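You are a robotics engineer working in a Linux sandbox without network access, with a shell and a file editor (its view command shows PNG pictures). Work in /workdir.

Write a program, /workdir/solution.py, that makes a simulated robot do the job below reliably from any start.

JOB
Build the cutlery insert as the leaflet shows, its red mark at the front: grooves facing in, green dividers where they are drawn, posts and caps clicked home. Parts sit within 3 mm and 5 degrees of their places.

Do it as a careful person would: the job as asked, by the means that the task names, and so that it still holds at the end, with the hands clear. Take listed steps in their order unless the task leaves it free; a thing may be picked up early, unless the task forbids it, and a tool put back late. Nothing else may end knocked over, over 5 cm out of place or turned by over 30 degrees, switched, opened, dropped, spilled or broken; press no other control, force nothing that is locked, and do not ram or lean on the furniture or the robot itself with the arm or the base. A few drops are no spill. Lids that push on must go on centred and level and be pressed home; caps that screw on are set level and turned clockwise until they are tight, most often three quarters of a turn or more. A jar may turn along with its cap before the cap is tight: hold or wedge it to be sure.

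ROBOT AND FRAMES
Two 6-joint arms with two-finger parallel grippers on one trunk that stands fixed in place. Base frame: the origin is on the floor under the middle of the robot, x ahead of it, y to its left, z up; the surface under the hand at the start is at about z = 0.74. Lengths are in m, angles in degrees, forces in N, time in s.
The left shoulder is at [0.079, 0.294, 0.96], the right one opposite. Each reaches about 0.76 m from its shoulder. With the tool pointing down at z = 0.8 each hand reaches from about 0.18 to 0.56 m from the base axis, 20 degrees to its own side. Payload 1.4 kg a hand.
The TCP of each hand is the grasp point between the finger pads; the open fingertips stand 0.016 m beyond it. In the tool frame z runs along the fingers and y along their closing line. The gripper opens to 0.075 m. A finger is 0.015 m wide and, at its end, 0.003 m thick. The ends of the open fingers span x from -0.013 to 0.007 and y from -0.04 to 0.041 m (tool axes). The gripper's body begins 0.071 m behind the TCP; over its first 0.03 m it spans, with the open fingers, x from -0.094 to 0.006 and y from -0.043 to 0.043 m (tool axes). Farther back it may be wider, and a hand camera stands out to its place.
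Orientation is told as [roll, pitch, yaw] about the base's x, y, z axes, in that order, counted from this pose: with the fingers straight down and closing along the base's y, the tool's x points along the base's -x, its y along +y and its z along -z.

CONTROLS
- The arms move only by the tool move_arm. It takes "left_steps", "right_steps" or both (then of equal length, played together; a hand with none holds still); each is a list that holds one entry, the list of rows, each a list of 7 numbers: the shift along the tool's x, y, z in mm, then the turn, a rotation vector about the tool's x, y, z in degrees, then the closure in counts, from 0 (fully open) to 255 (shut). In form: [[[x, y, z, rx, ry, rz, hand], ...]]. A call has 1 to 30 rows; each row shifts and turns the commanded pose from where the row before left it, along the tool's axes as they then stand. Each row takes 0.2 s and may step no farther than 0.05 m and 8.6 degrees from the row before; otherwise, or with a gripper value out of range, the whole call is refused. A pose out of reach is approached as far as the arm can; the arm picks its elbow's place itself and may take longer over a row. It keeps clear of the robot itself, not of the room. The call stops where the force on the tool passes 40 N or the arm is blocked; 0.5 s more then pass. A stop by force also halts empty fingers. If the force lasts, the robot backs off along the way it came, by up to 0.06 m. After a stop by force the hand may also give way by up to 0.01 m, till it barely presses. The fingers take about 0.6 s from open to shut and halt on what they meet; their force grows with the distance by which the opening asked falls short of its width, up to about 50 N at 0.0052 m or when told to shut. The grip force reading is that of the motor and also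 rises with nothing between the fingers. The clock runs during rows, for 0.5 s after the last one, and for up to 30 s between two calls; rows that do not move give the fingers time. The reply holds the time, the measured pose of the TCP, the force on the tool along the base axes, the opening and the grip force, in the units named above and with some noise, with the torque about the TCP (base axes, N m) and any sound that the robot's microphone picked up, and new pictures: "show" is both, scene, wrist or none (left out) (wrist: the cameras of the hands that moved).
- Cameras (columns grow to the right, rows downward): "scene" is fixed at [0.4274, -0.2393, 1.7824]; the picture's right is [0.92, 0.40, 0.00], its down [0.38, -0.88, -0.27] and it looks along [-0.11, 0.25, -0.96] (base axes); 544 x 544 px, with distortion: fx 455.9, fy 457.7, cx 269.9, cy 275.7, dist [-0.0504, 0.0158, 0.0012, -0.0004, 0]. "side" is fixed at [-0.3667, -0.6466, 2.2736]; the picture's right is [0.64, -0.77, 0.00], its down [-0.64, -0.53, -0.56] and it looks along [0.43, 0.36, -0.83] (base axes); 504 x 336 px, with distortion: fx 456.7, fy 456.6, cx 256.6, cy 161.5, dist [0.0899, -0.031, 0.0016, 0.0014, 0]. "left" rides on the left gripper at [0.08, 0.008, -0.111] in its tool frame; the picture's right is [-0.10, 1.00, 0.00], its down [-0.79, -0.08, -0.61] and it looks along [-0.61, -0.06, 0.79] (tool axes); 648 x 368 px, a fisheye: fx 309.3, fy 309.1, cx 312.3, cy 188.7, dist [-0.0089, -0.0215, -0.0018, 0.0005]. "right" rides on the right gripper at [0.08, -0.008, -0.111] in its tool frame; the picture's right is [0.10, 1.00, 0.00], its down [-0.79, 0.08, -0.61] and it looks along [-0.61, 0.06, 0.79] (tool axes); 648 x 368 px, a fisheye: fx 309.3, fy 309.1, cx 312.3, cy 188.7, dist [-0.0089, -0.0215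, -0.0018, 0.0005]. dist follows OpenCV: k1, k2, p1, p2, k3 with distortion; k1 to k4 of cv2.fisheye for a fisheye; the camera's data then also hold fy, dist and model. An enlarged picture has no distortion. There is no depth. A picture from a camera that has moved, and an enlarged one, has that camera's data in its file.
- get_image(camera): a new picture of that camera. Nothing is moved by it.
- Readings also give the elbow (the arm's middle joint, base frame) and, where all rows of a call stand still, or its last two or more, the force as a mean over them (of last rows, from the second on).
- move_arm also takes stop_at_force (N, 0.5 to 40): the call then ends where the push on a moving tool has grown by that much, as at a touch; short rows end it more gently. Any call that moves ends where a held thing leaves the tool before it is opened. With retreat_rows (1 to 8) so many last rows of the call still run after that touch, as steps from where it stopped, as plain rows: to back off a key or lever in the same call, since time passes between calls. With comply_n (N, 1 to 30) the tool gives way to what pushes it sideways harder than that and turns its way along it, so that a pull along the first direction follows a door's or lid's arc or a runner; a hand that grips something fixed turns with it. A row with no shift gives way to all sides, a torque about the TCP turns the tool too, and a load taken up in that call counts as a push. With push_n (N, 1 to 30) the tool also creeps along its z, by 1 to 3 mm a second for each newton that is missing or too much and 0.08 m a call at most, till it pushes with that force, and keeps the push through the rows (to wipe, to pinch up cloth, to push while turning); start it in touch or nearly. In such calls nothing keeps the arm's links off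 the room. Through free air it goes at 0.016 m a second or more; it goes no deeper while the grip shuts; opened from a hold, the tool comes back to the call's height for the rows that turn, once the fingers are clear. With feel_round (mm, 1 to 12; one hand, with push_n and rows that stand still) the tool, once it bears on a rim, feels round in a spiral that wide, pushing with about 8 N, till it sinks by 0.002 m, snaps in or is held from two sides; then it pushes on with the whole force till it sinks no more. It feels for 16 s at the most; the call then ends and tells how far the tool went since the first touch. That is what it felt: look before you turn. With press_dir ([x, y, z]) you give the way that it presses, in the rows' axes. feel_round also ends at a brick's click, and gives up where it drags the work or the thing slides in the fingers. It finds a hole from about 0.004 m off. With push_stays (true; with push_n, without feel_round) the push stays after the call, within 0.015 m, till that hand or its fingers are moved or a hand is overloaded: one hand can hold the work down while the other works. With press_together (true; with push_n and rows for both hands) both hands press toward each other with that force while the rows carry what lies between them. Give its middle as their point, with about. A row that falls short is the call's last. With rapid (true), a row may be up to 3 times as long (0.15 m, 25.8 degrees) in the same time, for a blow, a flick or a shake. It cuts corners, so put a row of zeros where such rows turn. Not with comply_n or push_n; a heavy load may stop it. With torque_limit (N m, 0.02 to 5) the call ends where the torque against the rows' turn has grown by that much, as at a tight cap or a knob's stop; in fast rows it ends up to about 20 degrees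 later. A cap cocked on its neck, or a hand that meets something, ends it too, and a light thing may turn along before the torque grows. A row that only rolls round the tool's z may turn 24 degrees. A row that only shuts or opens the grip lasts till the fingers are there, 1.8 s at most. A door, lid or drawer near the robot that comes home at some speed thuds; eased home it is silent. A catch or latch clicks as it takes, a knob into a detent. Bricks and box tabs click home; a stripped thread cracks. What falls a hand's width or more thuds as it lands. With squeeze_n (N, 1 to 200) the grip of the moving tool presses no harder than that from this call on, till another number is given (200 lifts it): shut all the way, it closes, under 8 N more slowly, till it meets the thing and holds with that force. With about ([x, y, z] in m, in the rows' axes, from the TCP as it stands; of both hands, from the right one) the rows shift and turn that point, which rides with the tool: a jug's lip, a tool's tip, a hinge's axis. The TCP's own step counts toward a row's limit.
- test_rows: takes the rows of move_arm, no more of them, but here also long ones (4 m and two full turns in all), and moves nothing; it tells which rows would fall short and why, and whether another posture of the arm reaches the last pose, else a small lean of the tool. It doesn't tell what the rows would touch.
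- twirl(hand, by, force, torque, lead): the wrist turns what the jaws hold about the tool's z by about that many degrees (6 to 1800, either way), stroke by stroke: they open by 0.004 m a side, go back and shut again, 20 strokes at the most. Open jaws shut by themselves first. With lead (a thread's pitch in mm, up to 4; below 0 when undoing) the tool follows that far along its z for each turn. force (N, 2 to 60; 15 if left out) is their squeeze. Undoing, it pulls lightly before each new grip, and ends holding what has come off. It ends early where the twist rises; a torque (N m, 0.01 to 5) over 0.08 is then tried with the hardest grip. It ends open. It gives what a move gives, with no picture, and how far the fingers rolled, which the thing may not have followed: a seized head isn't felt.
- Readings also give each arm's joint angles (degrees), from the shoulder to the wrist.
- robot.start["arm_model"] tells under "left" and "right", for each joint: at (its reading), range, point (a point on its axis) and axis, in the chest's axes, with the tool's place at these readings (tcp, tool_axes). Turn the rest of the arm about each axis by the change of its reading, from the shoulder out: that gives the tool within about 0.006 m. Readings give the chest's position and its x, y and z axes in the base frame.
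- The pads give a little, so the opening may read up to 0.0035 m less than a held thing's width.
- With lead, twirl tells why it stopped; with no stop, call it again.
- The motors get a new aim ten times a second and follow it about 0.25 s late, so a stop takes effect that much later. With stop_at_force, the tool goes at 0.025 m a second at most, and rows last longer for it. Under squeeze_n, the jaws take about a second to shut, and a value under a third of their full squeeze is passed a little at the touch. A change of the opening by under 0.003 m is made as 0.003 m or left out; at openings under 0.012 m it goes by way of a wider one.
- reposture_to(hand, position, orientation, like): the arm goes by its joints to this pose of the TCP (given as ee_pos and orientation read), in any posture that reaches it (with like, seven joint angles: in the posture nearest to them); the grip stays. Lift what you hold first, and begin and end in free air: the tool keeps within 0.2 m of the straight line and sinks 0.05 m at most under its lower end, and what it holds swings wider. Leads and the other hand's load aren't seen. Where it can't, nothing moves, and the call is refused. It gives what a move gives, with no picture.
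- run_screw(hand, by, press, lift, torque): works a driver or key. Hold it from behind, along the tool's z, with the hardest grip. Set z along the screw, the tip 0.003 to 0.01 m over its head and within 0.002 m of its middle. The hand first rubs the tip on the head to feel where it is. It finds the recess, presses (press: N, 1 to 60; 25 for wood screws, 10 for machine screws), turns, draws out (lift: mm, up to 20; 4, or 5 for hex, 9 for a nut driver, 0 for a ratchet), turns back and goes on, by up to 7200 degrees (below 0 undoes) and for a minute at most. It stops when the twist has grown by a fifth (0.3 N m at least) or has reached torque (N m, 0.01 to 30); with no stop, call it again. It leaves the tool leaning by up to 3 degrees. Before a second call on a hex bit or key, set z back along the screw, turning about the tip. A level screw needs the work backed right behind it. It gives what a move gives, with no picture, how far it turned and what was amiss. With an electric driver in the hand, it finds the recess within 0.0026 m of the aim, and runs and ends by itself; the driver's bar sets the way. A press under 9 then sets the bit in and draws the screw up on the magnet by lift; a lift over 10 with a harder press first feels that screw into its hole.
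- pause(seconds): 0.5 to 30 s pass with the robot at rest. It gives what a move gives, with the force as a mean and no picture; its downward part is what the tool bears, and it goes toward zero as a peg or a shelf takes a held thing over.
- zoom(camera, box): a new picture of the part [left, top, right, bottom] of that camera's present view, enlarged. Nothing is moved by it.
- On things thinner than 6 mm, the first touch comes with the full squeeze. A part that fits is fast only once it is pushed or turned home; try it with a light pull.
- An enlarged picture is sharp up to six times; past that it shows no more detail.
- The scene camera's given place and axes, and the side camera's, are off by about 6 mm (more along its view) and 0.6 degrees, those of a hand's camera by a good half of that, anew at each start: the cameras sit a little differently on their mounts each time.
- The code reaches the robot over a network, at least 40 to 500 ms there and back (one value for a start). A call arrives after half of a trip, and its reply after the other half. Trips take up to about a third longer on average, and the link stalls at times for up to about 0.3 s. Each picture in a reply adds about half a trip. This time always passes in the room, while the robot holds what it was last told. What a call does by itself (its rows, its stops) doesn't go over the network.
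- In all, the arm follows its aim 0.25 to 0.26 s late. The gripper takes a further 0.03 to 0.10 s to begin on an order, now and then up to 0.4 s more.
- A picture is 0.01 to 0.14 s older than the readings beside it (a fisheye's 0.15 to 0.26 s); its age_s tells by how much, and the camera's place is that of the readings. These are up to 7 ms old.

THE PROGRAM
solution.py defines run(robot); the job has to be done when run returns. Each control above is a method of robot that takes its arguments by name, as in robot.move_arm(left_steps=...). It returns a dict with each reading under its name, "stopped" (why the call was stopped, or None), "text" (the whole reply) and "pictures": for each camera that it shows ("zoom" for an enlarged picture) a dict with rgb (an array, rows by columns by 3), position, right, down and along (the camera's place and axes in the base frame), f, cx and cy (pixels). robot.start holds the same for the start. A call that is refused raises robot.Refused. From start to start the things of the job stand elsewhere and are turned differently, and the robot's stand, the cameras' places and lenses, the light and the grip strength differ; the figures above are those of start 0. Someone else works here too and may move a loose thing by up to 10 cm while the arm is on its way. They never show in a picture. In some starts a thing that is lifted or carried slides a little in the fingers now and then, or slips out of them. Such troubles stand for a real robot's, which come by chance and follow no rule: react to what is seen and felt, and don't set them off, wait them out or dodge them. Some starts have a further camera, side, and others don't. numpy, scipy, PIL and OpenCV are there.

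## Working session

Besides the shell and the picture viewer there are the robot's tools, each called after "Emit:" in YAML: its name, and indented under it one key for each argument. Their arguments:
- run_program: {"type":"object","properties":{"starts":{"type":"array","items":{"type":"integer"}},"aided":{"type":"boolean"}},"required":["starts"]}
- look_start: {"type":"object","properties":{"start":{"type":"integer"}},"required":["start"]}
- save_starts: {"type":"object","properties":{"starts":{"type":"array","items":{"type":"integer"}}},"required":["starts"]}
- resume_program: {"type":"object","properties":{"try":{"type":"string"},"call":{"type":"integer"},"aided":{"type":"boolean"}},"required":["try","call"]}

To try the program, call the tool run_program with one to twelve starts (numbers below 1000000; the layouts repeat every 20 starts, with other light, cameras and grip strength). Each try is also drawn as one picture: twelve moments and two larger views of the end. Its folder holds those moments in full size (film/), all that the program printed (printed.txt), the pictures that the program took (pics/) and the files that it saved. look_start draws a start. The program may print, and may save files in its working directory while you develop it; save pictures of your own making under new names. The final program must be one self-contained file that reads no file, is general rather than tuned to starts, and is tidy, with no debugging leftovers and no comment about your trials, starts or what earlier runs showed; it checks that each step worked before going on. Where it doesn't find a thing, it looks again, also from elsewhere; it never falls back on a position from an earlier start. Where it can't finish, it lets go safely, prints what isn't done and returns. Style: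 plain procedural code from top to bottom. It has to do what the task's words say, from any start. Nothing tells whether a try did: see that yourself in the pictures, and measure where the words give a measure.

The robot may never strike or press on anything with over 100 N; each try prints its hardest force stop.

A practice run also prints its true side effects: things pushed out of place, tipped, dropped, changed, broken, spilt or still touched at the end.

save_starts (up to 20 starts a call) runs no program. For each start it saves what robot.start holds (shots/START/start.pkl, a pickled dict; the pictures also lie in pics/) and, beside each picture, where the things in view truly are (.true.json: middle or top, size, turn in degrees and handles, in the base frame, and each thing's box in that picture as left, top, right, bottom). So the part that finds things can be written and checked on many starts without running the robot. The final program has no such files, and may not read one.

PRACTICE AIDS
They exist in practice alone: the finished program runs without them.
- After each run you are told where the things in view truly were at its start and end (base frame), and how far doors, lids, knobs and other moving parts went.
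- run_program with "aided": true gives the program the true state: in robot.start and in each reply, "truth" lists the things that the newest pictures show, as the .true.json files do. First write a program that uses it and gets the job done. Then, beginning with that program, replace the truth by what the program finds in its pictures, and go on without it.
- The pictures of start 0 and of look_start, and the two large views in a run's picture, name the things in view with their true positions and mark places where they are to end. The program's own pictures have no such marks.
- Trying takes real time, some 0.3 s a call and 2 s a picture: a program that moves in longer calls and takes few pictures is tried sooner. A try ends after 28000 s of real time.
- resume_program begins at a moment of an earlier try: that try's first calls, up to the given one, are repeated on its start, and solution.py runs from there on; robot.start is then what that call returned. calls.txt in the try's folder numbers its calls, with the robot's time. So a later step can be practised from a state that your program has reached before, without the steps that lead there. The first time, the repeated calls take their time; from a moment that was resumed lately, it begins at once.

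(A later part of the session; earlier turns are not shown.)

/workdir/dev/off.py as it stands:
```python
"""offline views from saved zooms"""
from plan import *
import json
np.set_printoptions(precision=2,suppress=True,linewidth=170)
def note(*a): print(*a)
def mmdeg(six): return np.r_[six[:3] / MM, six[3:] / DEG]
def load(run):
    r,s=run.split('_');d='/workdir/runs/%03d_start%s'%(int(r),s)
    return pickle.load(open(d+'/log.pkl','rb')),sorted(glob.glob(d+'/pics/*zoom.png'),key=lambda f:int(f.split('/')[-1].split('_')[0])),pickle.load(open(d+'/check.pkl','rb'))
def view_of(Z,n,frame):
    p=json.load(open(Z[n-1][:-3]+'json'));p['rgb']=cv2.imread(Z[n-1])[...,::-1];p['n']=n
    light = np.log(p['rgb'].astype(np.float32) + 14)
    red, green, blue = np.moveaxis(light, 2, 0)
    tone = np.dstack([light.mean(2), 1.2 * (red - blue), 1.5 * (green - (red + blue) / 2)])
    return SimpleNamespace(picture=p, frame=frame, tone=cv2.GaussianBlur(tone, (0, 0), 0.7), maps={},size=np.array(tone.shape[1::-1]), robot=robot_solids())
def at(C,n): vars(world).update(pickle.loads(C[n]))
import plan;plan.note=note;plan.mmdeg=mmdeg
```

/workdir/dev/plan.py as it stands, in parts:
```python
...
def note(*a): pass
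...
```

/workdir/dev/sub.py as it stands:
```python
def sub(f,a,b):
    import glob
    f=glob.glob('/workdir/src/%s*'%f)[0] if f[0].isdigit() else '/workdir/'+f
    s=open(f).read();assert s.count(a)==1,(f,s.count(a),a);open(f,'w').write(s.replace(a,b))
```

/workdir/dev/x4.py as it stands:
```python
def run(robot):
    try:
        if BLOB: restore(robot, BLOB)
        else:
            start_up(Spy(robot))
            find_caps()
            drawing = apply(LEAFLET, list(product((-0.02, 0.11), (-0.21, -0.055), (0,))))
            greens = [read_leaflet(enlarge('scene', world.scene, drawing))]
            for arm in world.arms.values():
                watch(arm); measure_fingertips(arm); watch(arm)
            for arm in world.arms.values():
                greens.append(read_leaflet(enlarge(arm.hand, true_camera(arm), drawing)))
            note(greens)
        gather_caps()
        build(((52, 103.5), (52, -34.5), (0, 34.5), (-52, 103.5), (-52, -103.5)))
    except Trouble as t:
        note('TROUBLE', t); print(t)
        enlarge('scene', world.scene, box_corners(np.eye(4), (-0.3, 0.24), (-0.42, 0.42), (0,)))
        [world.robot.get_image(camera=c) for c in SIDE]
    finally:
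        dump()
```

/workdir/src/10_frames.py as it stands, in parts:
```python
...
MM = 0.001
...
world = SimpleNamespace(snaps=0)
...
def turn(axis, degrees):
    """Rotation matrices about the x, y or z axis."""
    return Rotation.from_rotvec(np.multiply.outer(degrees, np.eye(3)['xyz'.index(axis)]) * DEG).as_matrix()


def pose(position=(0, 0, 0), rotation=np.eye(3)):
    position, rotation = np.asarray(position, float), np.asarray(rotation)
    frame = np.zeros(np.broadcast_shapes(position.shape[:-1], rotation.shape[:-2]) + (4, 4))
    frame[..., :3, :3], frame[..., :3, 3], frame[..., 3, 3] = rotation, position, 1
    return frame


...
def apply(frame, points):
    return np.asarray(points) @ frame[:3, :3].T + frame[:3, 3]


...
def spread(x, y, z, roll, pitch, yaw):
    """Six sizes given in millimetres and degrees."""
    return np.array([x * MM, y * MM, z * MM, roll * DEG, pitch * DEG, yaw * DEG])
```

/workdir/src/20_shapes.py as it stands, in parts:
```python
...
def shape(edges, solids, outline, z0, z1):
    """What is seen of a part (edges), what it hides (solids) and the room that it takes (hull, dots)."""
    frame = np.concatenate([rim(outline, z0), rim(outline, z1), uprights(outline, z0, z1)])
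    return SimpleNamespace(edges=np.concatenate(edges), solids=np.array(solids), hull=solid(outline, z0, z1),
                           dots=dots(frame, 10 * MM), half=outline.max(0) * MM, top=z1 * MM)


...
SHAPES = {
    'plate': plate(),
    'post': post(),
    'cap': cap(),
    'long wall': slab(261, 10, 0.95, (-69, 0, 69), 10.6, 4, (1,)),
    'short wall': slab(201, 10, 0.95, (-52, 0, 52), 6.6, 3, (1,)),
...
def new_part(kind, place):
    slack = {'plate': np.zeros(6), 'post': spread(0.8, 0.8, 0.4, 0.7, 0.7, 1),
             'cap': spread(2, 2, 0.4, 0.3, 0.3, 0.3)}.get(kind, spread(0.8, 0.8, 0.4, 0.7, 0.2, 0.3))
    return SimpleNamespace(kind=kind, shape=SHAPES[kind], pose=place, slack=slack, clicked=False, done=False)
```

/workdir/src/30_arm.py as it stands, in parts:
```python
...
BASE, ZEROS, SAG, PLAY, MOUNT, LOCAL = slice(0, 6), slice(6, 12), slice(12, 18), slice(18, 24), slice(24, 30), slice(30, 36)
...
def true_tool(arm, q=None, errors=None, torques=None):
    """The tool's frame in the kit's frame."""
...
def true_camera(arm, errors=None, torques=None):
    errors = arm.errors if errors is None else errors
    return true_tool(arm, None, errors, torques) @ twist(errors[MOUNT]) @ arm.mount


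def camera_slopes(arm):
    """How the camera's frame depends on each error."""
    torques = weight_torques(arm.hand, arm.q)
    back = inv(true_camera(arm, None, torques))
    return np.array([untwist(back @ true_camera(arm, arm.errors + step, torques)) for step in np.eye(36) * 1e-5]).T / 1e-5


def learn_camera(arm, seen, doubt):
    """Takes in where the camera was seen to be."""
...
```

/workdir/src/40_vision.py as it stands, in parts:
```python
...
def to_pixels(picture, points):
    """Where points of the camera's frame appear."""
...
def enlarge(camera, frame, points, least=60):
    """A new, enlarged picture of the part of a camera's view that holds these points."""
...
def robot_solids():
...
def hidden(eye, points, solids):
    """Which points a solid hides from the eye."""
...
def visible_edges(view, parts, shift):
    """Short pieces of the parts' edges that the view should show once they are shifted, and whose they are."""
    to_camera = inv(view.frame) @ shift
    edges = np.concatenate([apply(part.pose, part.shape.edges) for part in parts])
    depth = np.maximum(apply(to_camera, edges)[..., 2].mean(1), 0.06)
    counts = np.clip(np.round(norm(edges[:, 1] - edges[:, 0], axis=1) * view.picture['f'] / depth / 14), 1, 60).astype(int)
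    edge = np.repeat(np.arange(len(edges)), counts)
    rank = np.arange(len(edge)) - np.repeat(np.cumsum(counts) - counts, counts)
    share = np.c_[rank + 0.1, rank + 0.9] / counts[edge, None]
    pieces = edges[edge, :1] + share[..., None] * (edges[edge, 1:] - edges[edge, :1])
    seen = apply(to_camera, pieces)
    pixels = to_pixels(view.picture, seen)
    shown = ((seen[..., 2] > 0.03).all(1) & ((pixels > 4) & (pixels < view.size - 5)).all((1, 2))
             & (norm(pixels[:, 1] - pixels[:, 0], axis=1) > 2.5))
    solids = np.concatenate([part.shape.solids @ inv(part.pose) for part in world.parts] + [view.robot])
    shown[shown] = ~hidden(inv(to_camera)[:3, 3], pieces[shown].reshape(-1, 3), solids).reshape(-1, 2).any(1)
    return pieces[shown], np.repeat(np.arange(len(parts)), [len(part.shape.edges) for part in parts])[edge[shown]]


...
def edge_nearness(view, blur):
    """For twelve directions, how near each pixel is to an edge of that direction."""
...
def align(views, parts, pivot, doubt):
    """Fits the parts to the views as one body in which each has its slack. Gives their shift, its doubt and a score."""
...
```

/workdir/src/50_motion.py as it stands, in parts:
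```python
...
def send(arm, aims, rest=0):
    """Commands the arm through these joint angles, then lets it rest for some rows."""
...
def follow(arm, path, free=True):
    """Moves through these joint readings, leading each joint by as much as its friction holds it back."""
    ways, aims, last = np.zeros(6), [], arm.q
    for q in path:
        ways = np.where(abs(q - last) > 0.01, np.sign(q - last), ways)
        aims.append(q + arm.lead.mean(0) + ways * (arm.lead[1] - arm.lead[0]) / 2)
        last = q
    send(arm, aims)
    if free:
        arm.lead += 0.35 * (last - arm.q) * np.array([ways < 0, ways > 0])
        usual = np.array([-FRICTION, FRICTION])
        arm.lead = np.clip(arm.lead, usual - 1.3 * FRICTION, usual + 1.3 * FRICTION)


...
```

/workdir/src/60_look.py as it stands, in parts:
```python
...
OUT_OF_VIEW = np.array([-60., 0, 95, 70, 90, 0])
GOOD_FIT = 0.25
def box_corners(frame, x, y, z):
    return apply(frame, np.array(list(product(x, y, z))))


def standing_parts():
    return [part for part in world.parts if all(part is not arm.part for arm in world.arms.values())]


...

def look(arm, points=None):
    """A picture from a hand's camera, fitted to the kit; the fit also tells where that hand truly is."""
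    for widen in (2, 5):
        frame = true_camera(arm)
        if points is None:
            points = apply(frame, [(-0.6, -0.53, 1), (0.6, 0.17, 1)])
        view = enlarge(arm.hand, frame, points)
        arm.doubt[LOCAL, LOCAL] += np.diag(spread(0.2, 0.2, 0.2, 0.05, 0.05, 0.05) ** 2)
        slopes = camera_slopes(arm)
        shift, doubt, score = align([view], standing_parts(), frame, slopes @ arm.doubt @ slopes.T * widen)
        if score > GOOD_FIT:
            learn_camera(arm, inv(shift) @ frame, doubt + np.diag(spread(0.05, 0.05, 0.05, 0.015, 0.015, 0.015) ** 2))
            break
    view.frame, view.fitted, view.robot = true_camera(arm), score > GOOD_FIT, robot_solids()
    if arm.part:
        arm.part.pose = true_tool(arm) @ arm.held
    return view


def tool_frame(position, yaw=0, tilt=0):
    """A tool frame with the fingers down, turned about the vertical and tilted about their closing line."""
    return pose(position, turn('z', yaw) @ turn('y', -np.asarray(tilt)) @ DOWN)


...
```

View /workdir/v/a.png

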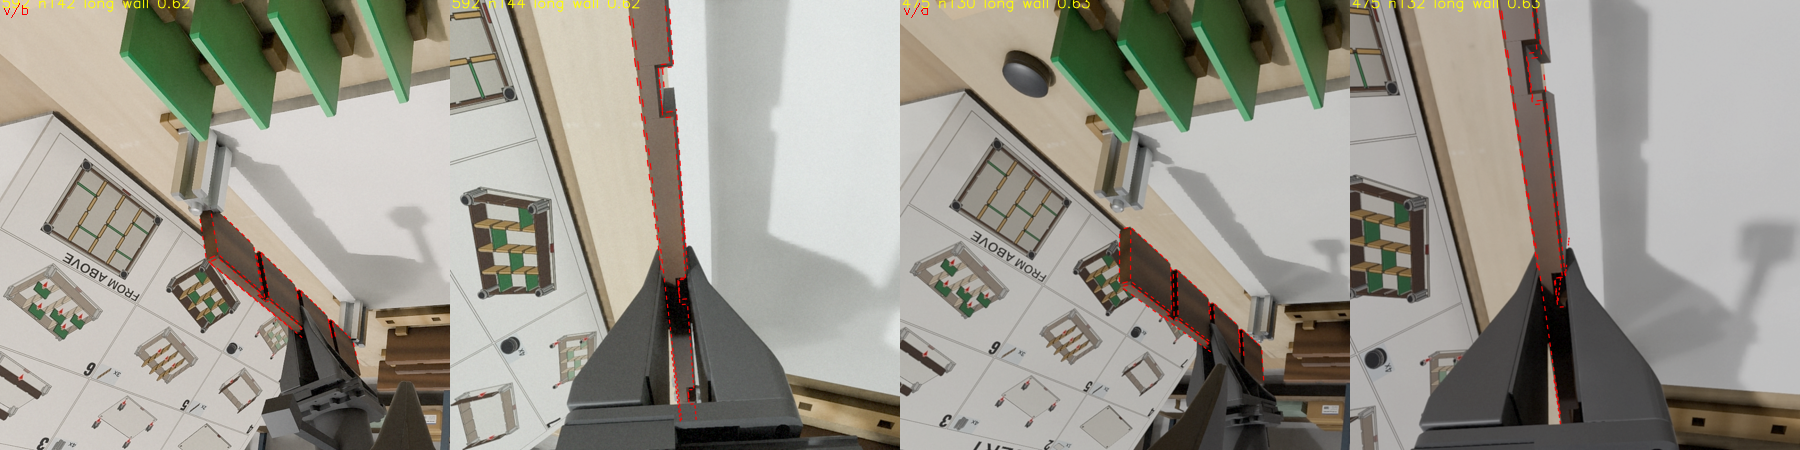

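```bash
cd /workdir; cp -r src /tmp/src_018; cat > /tmp/e.py <<'E'
import sys;sys.path.insert(0,'dev')
from sub import sub
sub('50',"""        last = q
    send(arm, aims)
""","""        last = q
    send(arm, aims, rest=1)
""")
sub('40',"""    solids = np.concatenate([part.shape.solids @ inv(part.pose) for part in world.parts] + [view.robot])
""","""    others = [part for part in world.parts if all(part is not one for one in parts)]
    solids = np.concatenate([part.shape.solids @ inv(part.pose) for part in parts]
                            + [part.shape.solids @ inv(part.pose) @ shift for part in others] + [view.robot @ shift])
""")
s=open('src/60_look.py').read()
i,j=s.index('def look('),s.index('def tool_frame')
s=s[:i]+'''def place_camera(arm, view, widen):
    """Learns from a view of the kit where that hand truly is. Tells whether the view pinned it down."""
    arm.doubt[LOCAL, LOCAL] += np.diag(spread(0.2, 0.2, 0.2, 0.05, 0.05, 0.05) ** 2)
    slopes = camera_slopes(arm)
    shift, doubt, score = align([view], standing_parts(), view.frame, slopes @ arm.doubt @ slopes.T * widen)
    if score > GOOD_FIT:
        learn_camera(arm, inv(shift) @ view.frame, doubt + np.diag(spread(0.05, 0.05, 0.05, 0.015, 0.015, 0.015) ** 2))
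    return score > GOOD_FIT and np.diag(doubt)[:3].max() < (0.8 * MM) ** 2


def look(arm, points=None):
    """A picture from a hand's camera, of these points or of what is near the fingers, fitted to the kit."""
    frame = true_camera(arm)
    view = enlarge(arm.hand, frame, apply(frame, [(-0.6, -0.53, 1), (0.6, 0.17, 1)]) if points is None else points)
    if not place_camera(arm, view, 2):
        frame = true_camera(arm)
        place_camera(arm, enlarge(arm.hand, frame, apply(frame, [(-1.3, -0.7, 1), (1.3, 0.5, 1)])), 4)
    view.frame, view.robot = true_camera(arm), robot_solids()
    if arm.part:
        arm.part.pose = true_tool(arm) @ arm.held
    return view


'''+s[j:]
open('src/60_look.py','w').write(s)
E
python3 /tmp/e.py
cat > src/65_hunt.py <<'E'
# ---------------------------------------------------------------- finding loose parts

TABLE_ROOM = box_corners(np.eye(4), (-0.29, 0.22), (-0.42, 0.42), (0,))


def ground(x, y):
    """The height of the plate, the board or the table."""
    return np.select([(abs(x) < 0.122) & (abs(y) < 0.152), (x > -0.14) & (x < 0.193) & (abs(y) < 0.375)], [0.01, 0], -0.012)


def resting_turns(kind):
    """The ways in which a loose part can stand or lie."""
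    if kind == 'cap':
        return [np.eye(3)]
    step = 10 if SHAPES[kind].half[0] < 0.05 else 4
    return [turn('z', yaw) @ turn('x', roll) for roll, end in ((0, 180), (90, 360)) for yaw in range(0, end, step)]


def likely_places(view, kind, count):
    """Resting poses at which the view shows edges like those of such a part, the likeliest first."""
    body, step = SHAPES[kind], 0.003 if kind == 'cap' else 0.005
    x, y = np.mgrid[-0.29:0.22:step, -0.42:0.42:step]
    to_camera = inv(view.frame)
    grid = apply(to_camera, np.stack([x, y, ground(x, y)], -1))
    depth = np.median(grid[..., 2][grid[..., 2] > 0.1])
    near = edge_nearness(view, max(round(0.6 * step * view.picture['f'] / depth), 2))
    found = []
    for rotation in resting_turns(kind):
        rest = pose((0, 0, -(body.dots @ rotation.T)[:, 2].min()), rotation)
        edges = apply(rest, body.edges)
        edge = np.searchsorted(np.cumsum(norm(edges[:, 1] - edges[:, 0], axis=1)), np.linspace(0, 0.999, 110) * norm(edges[:, 1] - edges[:, 0], axis=1).sum())
        share = (np.arange(110) * 0.618 % 1)[:, None]
        points = edges[edge, 0] + share * (edges[edge, 1] - edges[edge, 0])
        shown = ~hidden(view.frame[:3, 3], points, body.solids @ inv(rest))
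        ends = to_pixels(view.picture, apply(to_camera, edges[edge[shown]]))
        ways = np.round(np.arctan2(*((ends[:, 1] - ends[:, 0]) * (-1, 1)).T) / np.pi * 12).astype(int) % 12
        pixels = to_pixels(view.picture, grid[:, :, None].astype(np.float32) + (points[shown] @ to_camera[:3, :3].T).astype(np.float32))
        columns, rows = np.moveaxis(np.clip(pixels + 0.5, 0, view.size - 1).astype(np.int32), -1, 0)
        score = near[ways, rows, columns].mean(-1)
        peaks = np.flatnonzero(score == cv2.dilate(score, np.ones((7, 7))))
        for i in peaks[np.argsort(-score.flat[peaks])[:count]]:
            found.append((score.flat[i], pose((x.flat[i], y.flat[i], ground(x.flat[i], y.flat[i]))) @ rest))
    note('likely', [(round(float(s), 2), (p[:2, 3] / MM).round().tolist()) for s, p in sorted(found, key=lambda option: -option[0])[:8]])
    return [place for _, place in sorted(found, key=lambda option: -option[0])[:count]]


E
cat > dev/t4.py <<'E'
from off import *
import plan
plan.note=lambda *a:None
for run in ('17_1','17_8','18_28','18_30','18_31','18_36','18_34','18_39','18_22','18_23','18_25','18_33','18_37','18_24'):
    L,Z,C=load(run);at(C,min(C));world.parts=[p for p in world.parts if p.kind!='cap']
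    for a in world.arms.values(): a.q=OUT_OF_VIEW
    out=[]
    for n in (1,2):
        v=view_of(Z,n,world.scene);t=time.time();sc=[]
        for p in likely_places(v,'cap',14):
            c=new_part('cap',p);sh,_,s=align([v],[c],c.pose,np.diag(spread(2,2,.3,.1,.1,.1)**2));sc.append(round(float(s),2))
        out.append(sc)
    print(run,out[0][:9],max(out[0][4:]),out[1][:5],max(out[1][4:]),round(time.time()-t,1))
E
cd dev; python3 t4.py
```

```text
17_1 [0.0, 0.0, 0.0, 0.0, 0.0, 0.0, 0.0, 0.0, 0.0] 0.0 [0.9, 0.92, 0.86, 0.85, 0.64] 0.64 0.8
17_8 [0.0, 0.0, 0.0, 0.0, 0.0, 0.0, 0.0, 0.0, 0.0] 0.0 [0.92, 0.91, 0.91, 0.89, 0.53] 0.58 0.7
18_28 [0.0, 0.0, 0.0, 0.0, 0.0, 0.0, 0.0, 0.0, 0.0] 0.0 [0.89, 0.89, 0.88, 0.87, 0.59] 0.59 0.7
18_30 [0.0, 0.0, 0.0, 0.0, 0.0, 0.0, 0.0, 0.0, 0.0] 0.0 [0.92, 0.9, 0.91, 0.91, 0.61] 0.61 0.8
18_31 [0.0, 0.0, 0.0, 0.0, 0.0, 0.0, 0.0, 0.0, 0.0] 0.0 [0.92, 0.89, 0.91, 0.89, 0.61] 0.68 0.7
18_36 [0.0, 0.0, 0.0, 0.0, 0.0, 0.0, 0.0, 0.0, 0.0] 0.0 [0.91, 0.91, 0.89, 0.87, 0.62] 0.62 0.7
18_34 [0.0, 0.0, 0.0, 0.0, 0.0, 0.0, 0.0, 0.0, 0.0] 0.0 [0.92, 0.89, 0.89, 0.89, 0.55] 0.59 0.8
18_39 [0.0, 0.0, 0.0, 0.0, 0.0, 0.0, 0.0, 0.0, 0.0] 0.0 [0.91, 0.9, 0.92, 0.89, 0.58] 0.66 0.8
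18_22 [0.0, 0.0, 0.0, 0.0, 0.0, 0.0, 0.0, 0.0, 0.0] 0.0 [0.88, 0.86, 0.89, 0.88, 0.61] 0.61 0.7
18_23 [0.0, 0.0, 0.0, 0.0, 0.0, 0.0, 0.0, 0.0, 0.0] 0.0 [0.92, 0.92, 0.9, 0.9, 0.56] 0.72 0.7
18_25 [0.0, 0.0, 0.0, 0.0, 0.0, 0.0, 0.0, 0.0, 0.0] 0.0 [0.89, 0.91, 0.89, 0.9, 0.65] 0.65 0.7
18_33 [0.0, 0.0, 0.0, 0.0, 0.0, 0.0, 0.0, 0.0, 0.0] 0.0 [0.9, 0.9, 0.9, 0.9, 0.57] 0.68 0.8
18_37 [0.0, 0.0, 0.0, 0.0, 0.0, 0.0, 0.0, 0.0, 0.0] 0.0 [0.91, 0.9, 0.91, 0.91, 0.64] 0.66 0.8
18_24 [0.0, 0.0, 0.0, 0.0, 0.0, 0.0, 0.0, 0.0, 0.0] 0.0 [0.88, 0.86, 0.89, 0.89, 0.53] 0.55 0.7
```

```bash
cd /workdir && ls && wc -l src/*.py dev/debug.py dev/x4.py
```

```text
dev
pics
runs
shots
solution.py
src
start0
v
   71 src/10_frames.py
  153 src/20_shapes.py
  166 src/30_arm.py
  190 src/40_vision.py
  154 src/50_motion.py
  116 src/60_look.py
   46 src/65_hunt.py
   97 src/70_plan.py
  251 src/80_handle.py
   82 src/85_caps.py
   47 src/90_run.py
   41 dev/debug.py
   21 dev/x4.py
 1435 total
```

```bash
cd /workdir && cat src/10_frames.py src/20_shapes.py src/30_arm.py
```

```text
"""Builds the cutlery insert.

Everything is reckoned in the kit's frame: its origin lies under the middle of the base plate, on the
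board, with x away from the red mark and z up. Lengths are in metres, joint angles in degrees.
"""
from contextlib import suppress
from functools import lru_cache
from itertools import product
from types import SimpleNamespace

import cv2
import numpy as np
from numpy.linalg import inv, norm
from scipy.spatial.transform import Rotation

MM = 0.001
DEG = np.pi / 180
world = SimpleNamespace(snaps=0)


class Trouble(Exception):
    """A step that could not be done."""


# ---------------------------------------------------------------- frames

def turn(axis, degrees):
    """Rotation matrices about the x, y or z axis."""
    return Rotation.from_rotvec(np.multiply.outer(degrees, np.eye(3)['xyz'.index(axis)]) * DEG).as_matrix()


def pose(position=(0, 0, 0), rotation=np.eye(3)):
    position, rotation = np.asarray(position, float), np.asarray(rotation)
    frame = np.zeros(np.broadcast_shapes(position.shape[:-1], rotation.shape[:-2]) + (4, 4))
    frame[..., :3, :3], frame[..., :3, 3], frame[..., 3, 3] = rotation, position, 1
    return frame


def twist(six):
    return pose(six[..., :3], Rotation.from_rotvec(six[..., 3:]).as_matrix())


def untwist(frame):
    return np.r_[frame[:3, 3], Rotation.from_matrix(frame[:3, :3]).as_rotvec()]


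def offset(goal, now):
    """Shift and turn from one frame to another, along the kit's axes."""
    return np.r_[goal[:3, 3] - now[:3, 3], Rotation.from_matrix(goal[:3, :3] @ now[:3, :3].T).as_rotvec()]


def apply(frame, points):
    return np.asarray(points) @ frame[:3, :3].T + frame[:3, 3]


def carried(doubt, frame):
    """The doubt of a twist about a frame, as that of a twist about the origin."""
    rotation = frame[:3, :3]
    adjoint = np.block([[rotation, np.cross(frame[:3, 3], rotation.T).T], [np.zeros((3, 3)), rotation]])
    return adjoint @ doubt @ adjoint.T


def raised(frame, height):
    return pose((0, 0, height)) @ frame


def spread(x, y, z, roll, pitch, yaw):
    """Six sizes given in millimetres and degrees."""
    return np.array([x * MM, y * MM, z * MM, roll * DEG, pitch * DEG, yaw * DEG])


# ---------------------------------------------------------------- shapes (drawn in millimetres)

def rectangle(x0, x1, y0, y1):
    (x0, x1), (y0, y1) = sorted((x0, x1)), sorted((y0, y1))
    return np.array([[x0, y0], [x1, y0], [x1, y1], [x0, y1]], float)


def square(half):
    return rectangle(-half, half, -half, half)


def circle(radius):
    angles = np.arange(20) * np.pi / 10
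    return radius * 1.008 * np.c_[np.cos(angles), np.sin(angles)]


def level(outline, z):
    return np.c_[outline, np.full(len(outline), z)] * MM


def rim(outline, z):
    """The edges round an outline at one height."""
    return np.stack([level(outline, z), np.roll(level(outline, z), -1, 0)], 1)


def uprights(outline, z0, z1):
    return np.stack([level(outline, z0), level(outline, z1)], 1)


def solid(outline, z0, z1, upper=None):
    """The six outward planes of a block between two rectangles."""
    low, high = level(outline, z0), level(outline if upper is None else upper, z1)
    sides = np.cross(np.roll(low, -1, 0) - low, high - low)
    normals = np.r_[sides / norm(sides, axis=1, keepdims=True), [[0, 0, -1], [0, 0, 1]]]
    return np.c_[normals, -(normals * np.r_[low, low[:1], high[:1]]).sum(1)]


def dots(edges, spacing):
    """Points along edges."""
    return np.concatenate([np.linspace(a, b, int(norm(b - a) / spacing) + 2) for a, b in edges])


def shape(edges, solids, outline, z0, z1):
    """What is seen of a part (edges), what it hides (solids) and the room that it takes (hull, dots)."""
    frame = np.concatenate([rim(outline, z0), rim(outline, z1), uprights(outline, z0, z1)])
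    return SimpleNamespace(edges=np.concatenate(edges), solids=np.array(solids), hull=solid(outline, z0, z1),
                           dots=dots(frame, 10 * MM), half=outline.max(0) * MM, top=z1 * MM)


def slab(length, thickness, bevel, grooves=(), groove_width=0, groove_depth=0, faces=()):
    """A wall or divider, 50 high, that runs along x; its origin is the middle of its lower edge."""
    def outline(inset):
        x, y, gap = length / 2 - inset, thickness / 2 - inset, groove_width / 2 + inset
        floor = thickness / 2 - groove_depth
        points = []
        for s in (-1, 1):
            points.append([s * x, s * y])
            for at in sorted(grooves if s in faces else (), reverse=s > 0):
                points += [[at + s * gap, s * y], [at + s * gap, s * floor],
                           [at - s * gap, s * floor], [at - s * gap, s * y]]
            points.append([-s * x, s * y])
        return np.array(points)

    x, y = length / 2, thickness / 2
    cuts = [-x] + [at + s * groove_width / 2 for at in grooves for s in (-1, 1)] + [x]
    solids = [solid(rectangle(-x, x, -y + groove_depth * (-1 in faces), y - groove_depth * (1 in faces)), 2.2, 47.8)]
    for a, b in zip(cuts[::2], cuts[1::2]):
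        solids += [solid(rectangle(a, b, -y, y), 2.2, 47.8),
                   solid(rectangle(a + bevel, b - bevel, bevel - y, y - bevel), 0, 50)]
    edges = [rim(outline(bevel), 50), rim(outline(0), 47.8), uprights(outline(0), 2.2, 47.8), rim(outline(bevel), 0)]
    return shape(edges, solids, rectangle(-x, x, -y, y), 0, 50)


def post():
    """A corner post; its origin is the middle of the shoulder above its peg."""
    edges = [rim(square(7.2), 50), rim(square(3.7), -9), uprights(square(5), -6.8, 0)]
    solids = [solid(square(7.2), 0, 50), solid(square(3.2), 50, 57), solid(square(5), -6.8, 0), solid(square(3.7), -9, 0)]
    for sx, sy in product((-1, 1), repeat=2):
        column = rectangle(5.3 * sx, 13 * sx, 5.3 * sy, 13 * sy)
        tip = rectangle(6.25 * sx, 12.05 * sx, 6.25 * sy, 12.05 * sy)
        edges += [rim(tip, 50), rim(column, 47.8), uprights(column, 0, 47.8), rim(column, 0)]
        solids += [solid(column, 0, 47.8), solid(tip, 0, 50)]
    return shape(edges, solids, square(13), -9, 57)


def cap():
    solids = [solid(rectangle(-x, x, -y, y), 0, 10.4) for x, y in ((13.5, 3.6), (12.1, 7), (9.9, 9.9), (7, 12.1), (3.6, 13.5))]
    return shape([rim(circle(14), 0), rim(circle(14), 10.4)], solids, square(14), 0, 12)


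def plate():
    outline = rectangle(-122, 122, -152, 152)
    holes = [rim(square(5.3) + (108 * sx, 138 * sy), 10) for sx, sy in product((-1, 1), repeat=2)]
    return shape([rim(outline, 10)] + holes, [solid(outline, 0, 10)], outline, 0, 10)


def finger(side, opening):
    """Cross-sections of a finger in the tool's frame, from its root to its tip."""
    inner = side * opening / 2
    return [(rectangle(x, 7, inner, inner + side * thickness), z)
            for x, thickness, z in ((-98, 32, -70), (-98, 30, -56), (-57, 24, -42), (-29, 10, -10), (-9, 3, 16))]


def hand_blocks(opening):
    """The fingers, the gripper's body, the wrist and the camera, each as two cross-sections."""
    blocks = [pair for side in (-1, 1) for pair in zip(finger(side, opening), finger(side, opening)[1:])]
    for outline, z0, z1 in ((rectangle(-96, 8, -44, 44), -101, -70), (rectangle(-80, -8, -36, 36), -200, -101),
                            (rectangle(-10, 80, -14, 14), -132, -116), (rectangle(72, 104, -24, 24), -138, -106)):
        blocks.append(((outline, z0), (outline, z1)))
    return blocks


SHAPES = {
    'plate': plate(),
    'post': post(),
    'cap': cap(),
    'long wall': slab(261, 10, 0.95, (-69, 0, 69), 10.6, 4, (1,)),
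    'short wall': slab(201, 10, 0.95, (-52, 0, 52), 6.6, 3, (1,)),
    'pale divider': slab(213, 10, 0.95, (-52, 0, 52), 6.6, 3, (-1, 1)),
    'green divider': slab(64, 6, 0.6),
}
CLICKING = ('post', 'cap')
LINK_SOLIDS = {1: solid(rectangle(-45, 45, -55, 55), -45, 310), 2: solid(rectangle(-45, 290, -50, 50), -45, 105),
               3: solid(rectangle(-50, 50, -50, 50), -110, 45)}


def spot(x, y, z=0, yaw=0):
    return pose(np.array([x, y, z]) * MM, turn('z', yaw))


RACKS = {
    'post': [spot(-105 + 62 * i, 192, 10) for i in range(4)],
    'long wall': [spot(30, 321), spot(30, 362)],
    'short wall': [spot(0, 239), spot(0, 280)],
    'pale divider': [spot(0, y) for y in (-280, -321, -362)],
    'green divider': [spot(-110 + 45 * i, -212, 0, 90) for i in range(5)],
}


LEAFLET = pose((0.222, 0, 0), turn('y', -60))
SURROUNDINGS = [solid(rectangle(-900, 900, -900, 900), -200, -12), solid(rectangle(-140, 193, -375, 375), -12, 0),
                solid(rectangle(-20, 300, -215, 215), -200, 0) @ inv(LEAFLET),
                solid(rectangle(-130, 112, 178, 375), 0, 14), solid(rectangle(112, 172, 305, 375), 0, 14),
                solid(rectangle(-125, 85, -255, -172), 0, 14), solid(rectangle(-118, 118, -375, -265), 0, 14)]
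ROBOT_STAND = solid(rectangle(-300, 180, -470, 470), 0, 850)


def new_part(kind, place):
    slack = {'plate': np.zeros(6), 'post': spread(0.8, 0.8, 0.4, 0.7, 0.7, 1),
             'cap': spread(2, 2, 0.4, 0.3, 0.3, 0.3)}.get(kind, spread(0.8, 0.8, 0.4, 0.7, 0.2, 0.3))
    return SimpleNamespace(kind=kind, shape=SHAPES[kind], pose=place, slack=slack, clicked=False, done=False)


# ---------------------------------------------------------------- the arms' geometry

SIDE = {'left': 1, 'right': -1}
DOWN = np.diag([-1., 1, -1])
UPPER_ARM, FOREARM, WRIST, TOOL = 0.264, (0.245, 0.06), 0.074, (0.044, 0, 0.1663)
LIMITS = np.array([[-148, -88, 2, -88, 2, -118], [173, 118, 175, 88, 178, 118]])
STIFFNESS = np.array([80, 80, 80, 10, 10, 10]) * DEG
FRICTION = np.array([0.25, 0.95, 0.6, 0.55, 0.55, 0.5])
SCATTER = spread(0.5, 0.5, 0.5, 0.12, 0.12, 0.12)


def links(hand, q):
    """The frames of the six links and of the tool, in the robot's frame."""
    s = SIDE[hand]
    frame, frames = np.eye(4), []
    for shift, axis, angle in (((0.06, 0.3 * s, 0.96), 'z', -s * q[0]), ((0.02, 0, 0), 'y', q[1]),
                               ((0, 0, UPPER_ARM), 'y', q[2] - 90), ((FOREARM[0], 0, FOREARM[1]), 'y', q[3] - 90),
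                               ((0, 0, -WRIST), 'x', s * (q[4] - 90)), ((0, 0, 0), 'z', s * q[5])):
        frame = frame @ pose(shift, turn(axis, angle))
        frames.append(frame)
    return np.array(frames + [frame @ pose(DOWN @ TOOL, DOWN)])


def jacobian(hand, frames, point):
    """Shift and turn of a point of the tool for a degree of each joint."""
    s = SIDE[hand]
    axes = frames[range(6), :3, [2, 1, 1, 1, 0, 2]] * np.array([-s, 1, 1, 1, s, s])[:, None]
    return np.c_[np.cross(axes, point - frames[:6, :3, 3]), axes].T * DEG


def solve_joints(hand, tools):
    """Joint angles for tool frames in the robot's frame; the elbow is straight where they are out of reach."""
    s = SIDE[hand]
    x, y, z = np.moveaxis(tools[..., :3, :3], -1, 0)
    wrist = tools[..., :3, 3] - tools[..., :3, :3] @ TOOL - (0.06, 0.3 * s, 0.96)
    heading = np.arctan2(wrist[..., 1], wrist[..., 0])
    ahead = np.stack([np.cos(heading), np.sin(heading), 0 * heading], -1)
    lean = np.arctan2((z * ahead).sum(-1), -z[..., 2])
    q5 = 90 + s * np.arcsin(np.clip(np.cross(ahead, z)[..., 2], -1, 1)) / DEG
    axis5 = ahead * np.cos(lean)[..., None] + np.multiply.outer(np.sin(lean), (0, 0, 1))
    q6 = s * np.arctan2(-(y * axis5).sum(-1), -(x * axis5).sum(-1)) / DEG
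    out = (wrist * ahead).sum(-1) - 0.02 - WRIST * np.sin(lean)
    up = wrist[..., 2] + WRIST * np.cos(lean)
    a, b = UPPER_ARM, norm(FOREARM)
    bend = np.arccos(np.clip((out ** 2 + up ** 2 - a * a - b * b) / (2 * a * b), -1, 1))
    q2 = (np.arctan2(out, up) - np.arctan2(b * np.sin(bend), a + b * np.cos(bend))) / DEG
    q3 = (bend + np.arctan2(FOREARM[1], FOREARM[0])) / DEG
    return np.stack([-s * heading / DEG, q2, q3, 180 - lean / DEG - q2 - q3, q5, q6], -1)


def joint_room(q):
    """Degrees left to the nearest joint limit or to a nearly straight elbow."""
    return np.minimum(np.minimum(q - LIMITS[0], LIMITS[1] - q).min(-1), q[..., 2] - 28)


def read_tool(reply, hand):
    rotation = Rotation.from_euler('xyz', reply[hand + '_orientation'], degrees=True).as_matrix()
    return pose(reply[hand + '_ee_pos'], rotation @ DOWN)


def read_joints(reply, hand):
    """The rounded joint readings, made finer with those of the tool and the elbow."""
    q = np.delete(reply[hand + '_joint angles'], 2).astype(float)
    frames = links(hand, q)
    weight = 1 / spread(0.1, 0.1, 0.1, 0.045, 0.045, 0.045)
    slopes = np.r_[jacobian(hand, frames, frames[6, :3, 3]) * weight[:, None],
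                   jacobian(hand, frames, frames[2, :3, 3])[:3] * [1, 1, 0, 0, 0, 0] / (0.2 * MM), np.eye(6) / 0.035]
    misses = np.r_[offset(read_tool(reply, hand), frames[6]) * weight,
                   (reply[hand + '_elbow'] - frames[2, :3, 3]) / (0.2 * MM), np.zeros(6)]
    return q + np.linalg.lstsq(slopes, misses, rcond=None)[0]


# ---------------------------------------------------------------- where a hand truly is
# A Kalman filter learns each arm's errors from its camera's views of the kit.

BASE, ZEROS, SAG, PLAY, MOUNT, LOCAL = slice(0, 6), slice(6, 12), slice(12, 18), slice(18, 24), slice(24, 30), slice(30, 36)
LOCAL_SPREAD = spread(0.7, 0.7, 0.7, 0.15, 0.15, 0.15)
ERROR_SPREAD = np.r_[spread(12, 12, 8, 0.4, 0.4, 1), [1.5, 1.5, 1.5, 2, 2, 2], [0, 0.15, 0.15, 0.7, 1.5, 0],
                     [0.06, 0, 0, 0.15, 0.15, 0.15], spread(0.7, 0.7, 0.7, 0.4, 0.4, 0.4), LOCAL_SPREAD]
FIRST_PLAY = 0.12


def new_arm(hand, start):
    tool = read_tool(start, hand)
    errors = np.zeros(36)
    errors[PLAY][0] = FIRST_PLAY
    return SimpleNamespace(hand=hand, q=read_joints(start, hand), aim=tool, slack=np.zeros(6),
                           lead=np.array([-FRICTION, FRICTION]), closure=0, opening=start[hand + '_grip_width'],
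                           mount=inv(tool) @ camera_frame(start['pictures'][hand]), errors=errors,
                           doubt=np.diag(ERROR_SPREAD ** 2), part=None, held=None, held_doubt=None)


def weight_torques(hand, q):
    """Rough torques of the arm's own weight on its joints."""
    frames = links(hand, q)
    at = frames[:, :3, 3]
    masses = ((1.2, 2, (at[1] + at[2]) / 2), (1.0, 3, (at[2] + at[3]) / 2), (0.45, 4, at[4]),
              (0.9, 6, apply(frames[6], (-0.044, 0, -0.11))))
    return sum(-9.81 * mass * jacobian(hand, frames, point)[2] / DEG * (np.arange(6) < joints)
               for mass, joints, point in masses)


def joint_errors(arm, q, errors, torques):
    resting = np.where(abs(torques) > 0.1, np.sign(torques), arm.slack)
    return errors[ZEROS] + errors[SAG] * torques + errors[PLAY] * resting


def true_tool(arm, q=None, errors=None, torques=None):
    """The tool's frame in the kit's frame."""
    q = arm.q if q is None else q
    errors = arm.errors if errors is None else errors
    torques = weight_torques(arm.hand, q) if torques is None else torques
    tool = links(arm.hand, q + joint_errors(arm, q, errors, torques))[6]
    return twist(errors[BASE]) @ world.base @ tool @ twist(errors[LOCAL])


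def true_camera(arm, errors=None, torques=None):
    errors = arm.errors if errors is None else errors
    return true_tool(arm, None, errors, torques) @ twist(errors[MOUNT]) @ arm.mount


def camera_slopes(arm):
    """How the camera's frame depends on each error."""
    torques = weight_torques(arm.hand, arm.q)
    back = inv(true_camera(arm, None, torques))
    return np.array([untwist(back @ true_camera(arm, arm.errors + step, torques)) for step in np.eye(36) * 1e-5]).T / 1e-5


def learn_camera(arm, seen, doubt):
    """Takes in where the camera was seen to be."""
    before = arm.errors
    for _ in range(2):
        slopes = camera_slopes(arm)
        gain = arm.doubt @ slopes.T @ inv(slopes @ arm.doubt @ slopes.T + doubt)
        arm.errors = before + gain @ (untwist(inv(true_camera(arm)) @ seen) + slopes @ (arm.errors - before))
    arm.doubt = arm.doubt - gain @ slopes @ arm.doubt
    arm.doubt = (arm.doubt + arm.doubt.T) / 2


def joints_for(arm, tools):
    """The joint readings at which the tool is truly at these frames."""
    tools = inv(twist(arm.errors[BASE]) @ world.base) @ tools @ inv(twist(arm.errors[LOCAL]))
    q = solve_joints(arm.hand, tools)
    near = q if q.ndim == 1 else arm.q
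    return q - joint_errors(arm, near, arm.errors, weight_torques(arm.hand, near - arm.errors[ZEROS]))


def shoulder(arm):
    return apply(twist(arm.errors[BASE]) @ world.base, (0.06, 0.3 * SIDE[arm.hand], 0.96))


def take_readings(reply):
    world.reply = reply
    world.snaps += any(sound in reply['text'] for sound in ('snap', 'click'))
    for arm in world.arms.values():
        q = read_joints(reply, arm.hand)
        arm.slack = np.clip(arm.slack - (q - arm.q) / FIRST_PLAY * (abs(q - arm.q) > 0.03), -1, 1)
        kept = np.ones(36)
        kept[LOCAL] = np.exp(-norm(q - arm.q) / 25)
        arm.errors = arm.errors * kept
        arm.doubt = arm.doubt * np.outer(kept, kept) + np.diag((1 - kept ** 2) * ERROR_SPREAD ** 2)
        arm.q, arm.opening = q, reply[arm.hand + '_grip_width']
        if arm.part:
            arm.part.pose = true_tool(arm) @ arm.held
```

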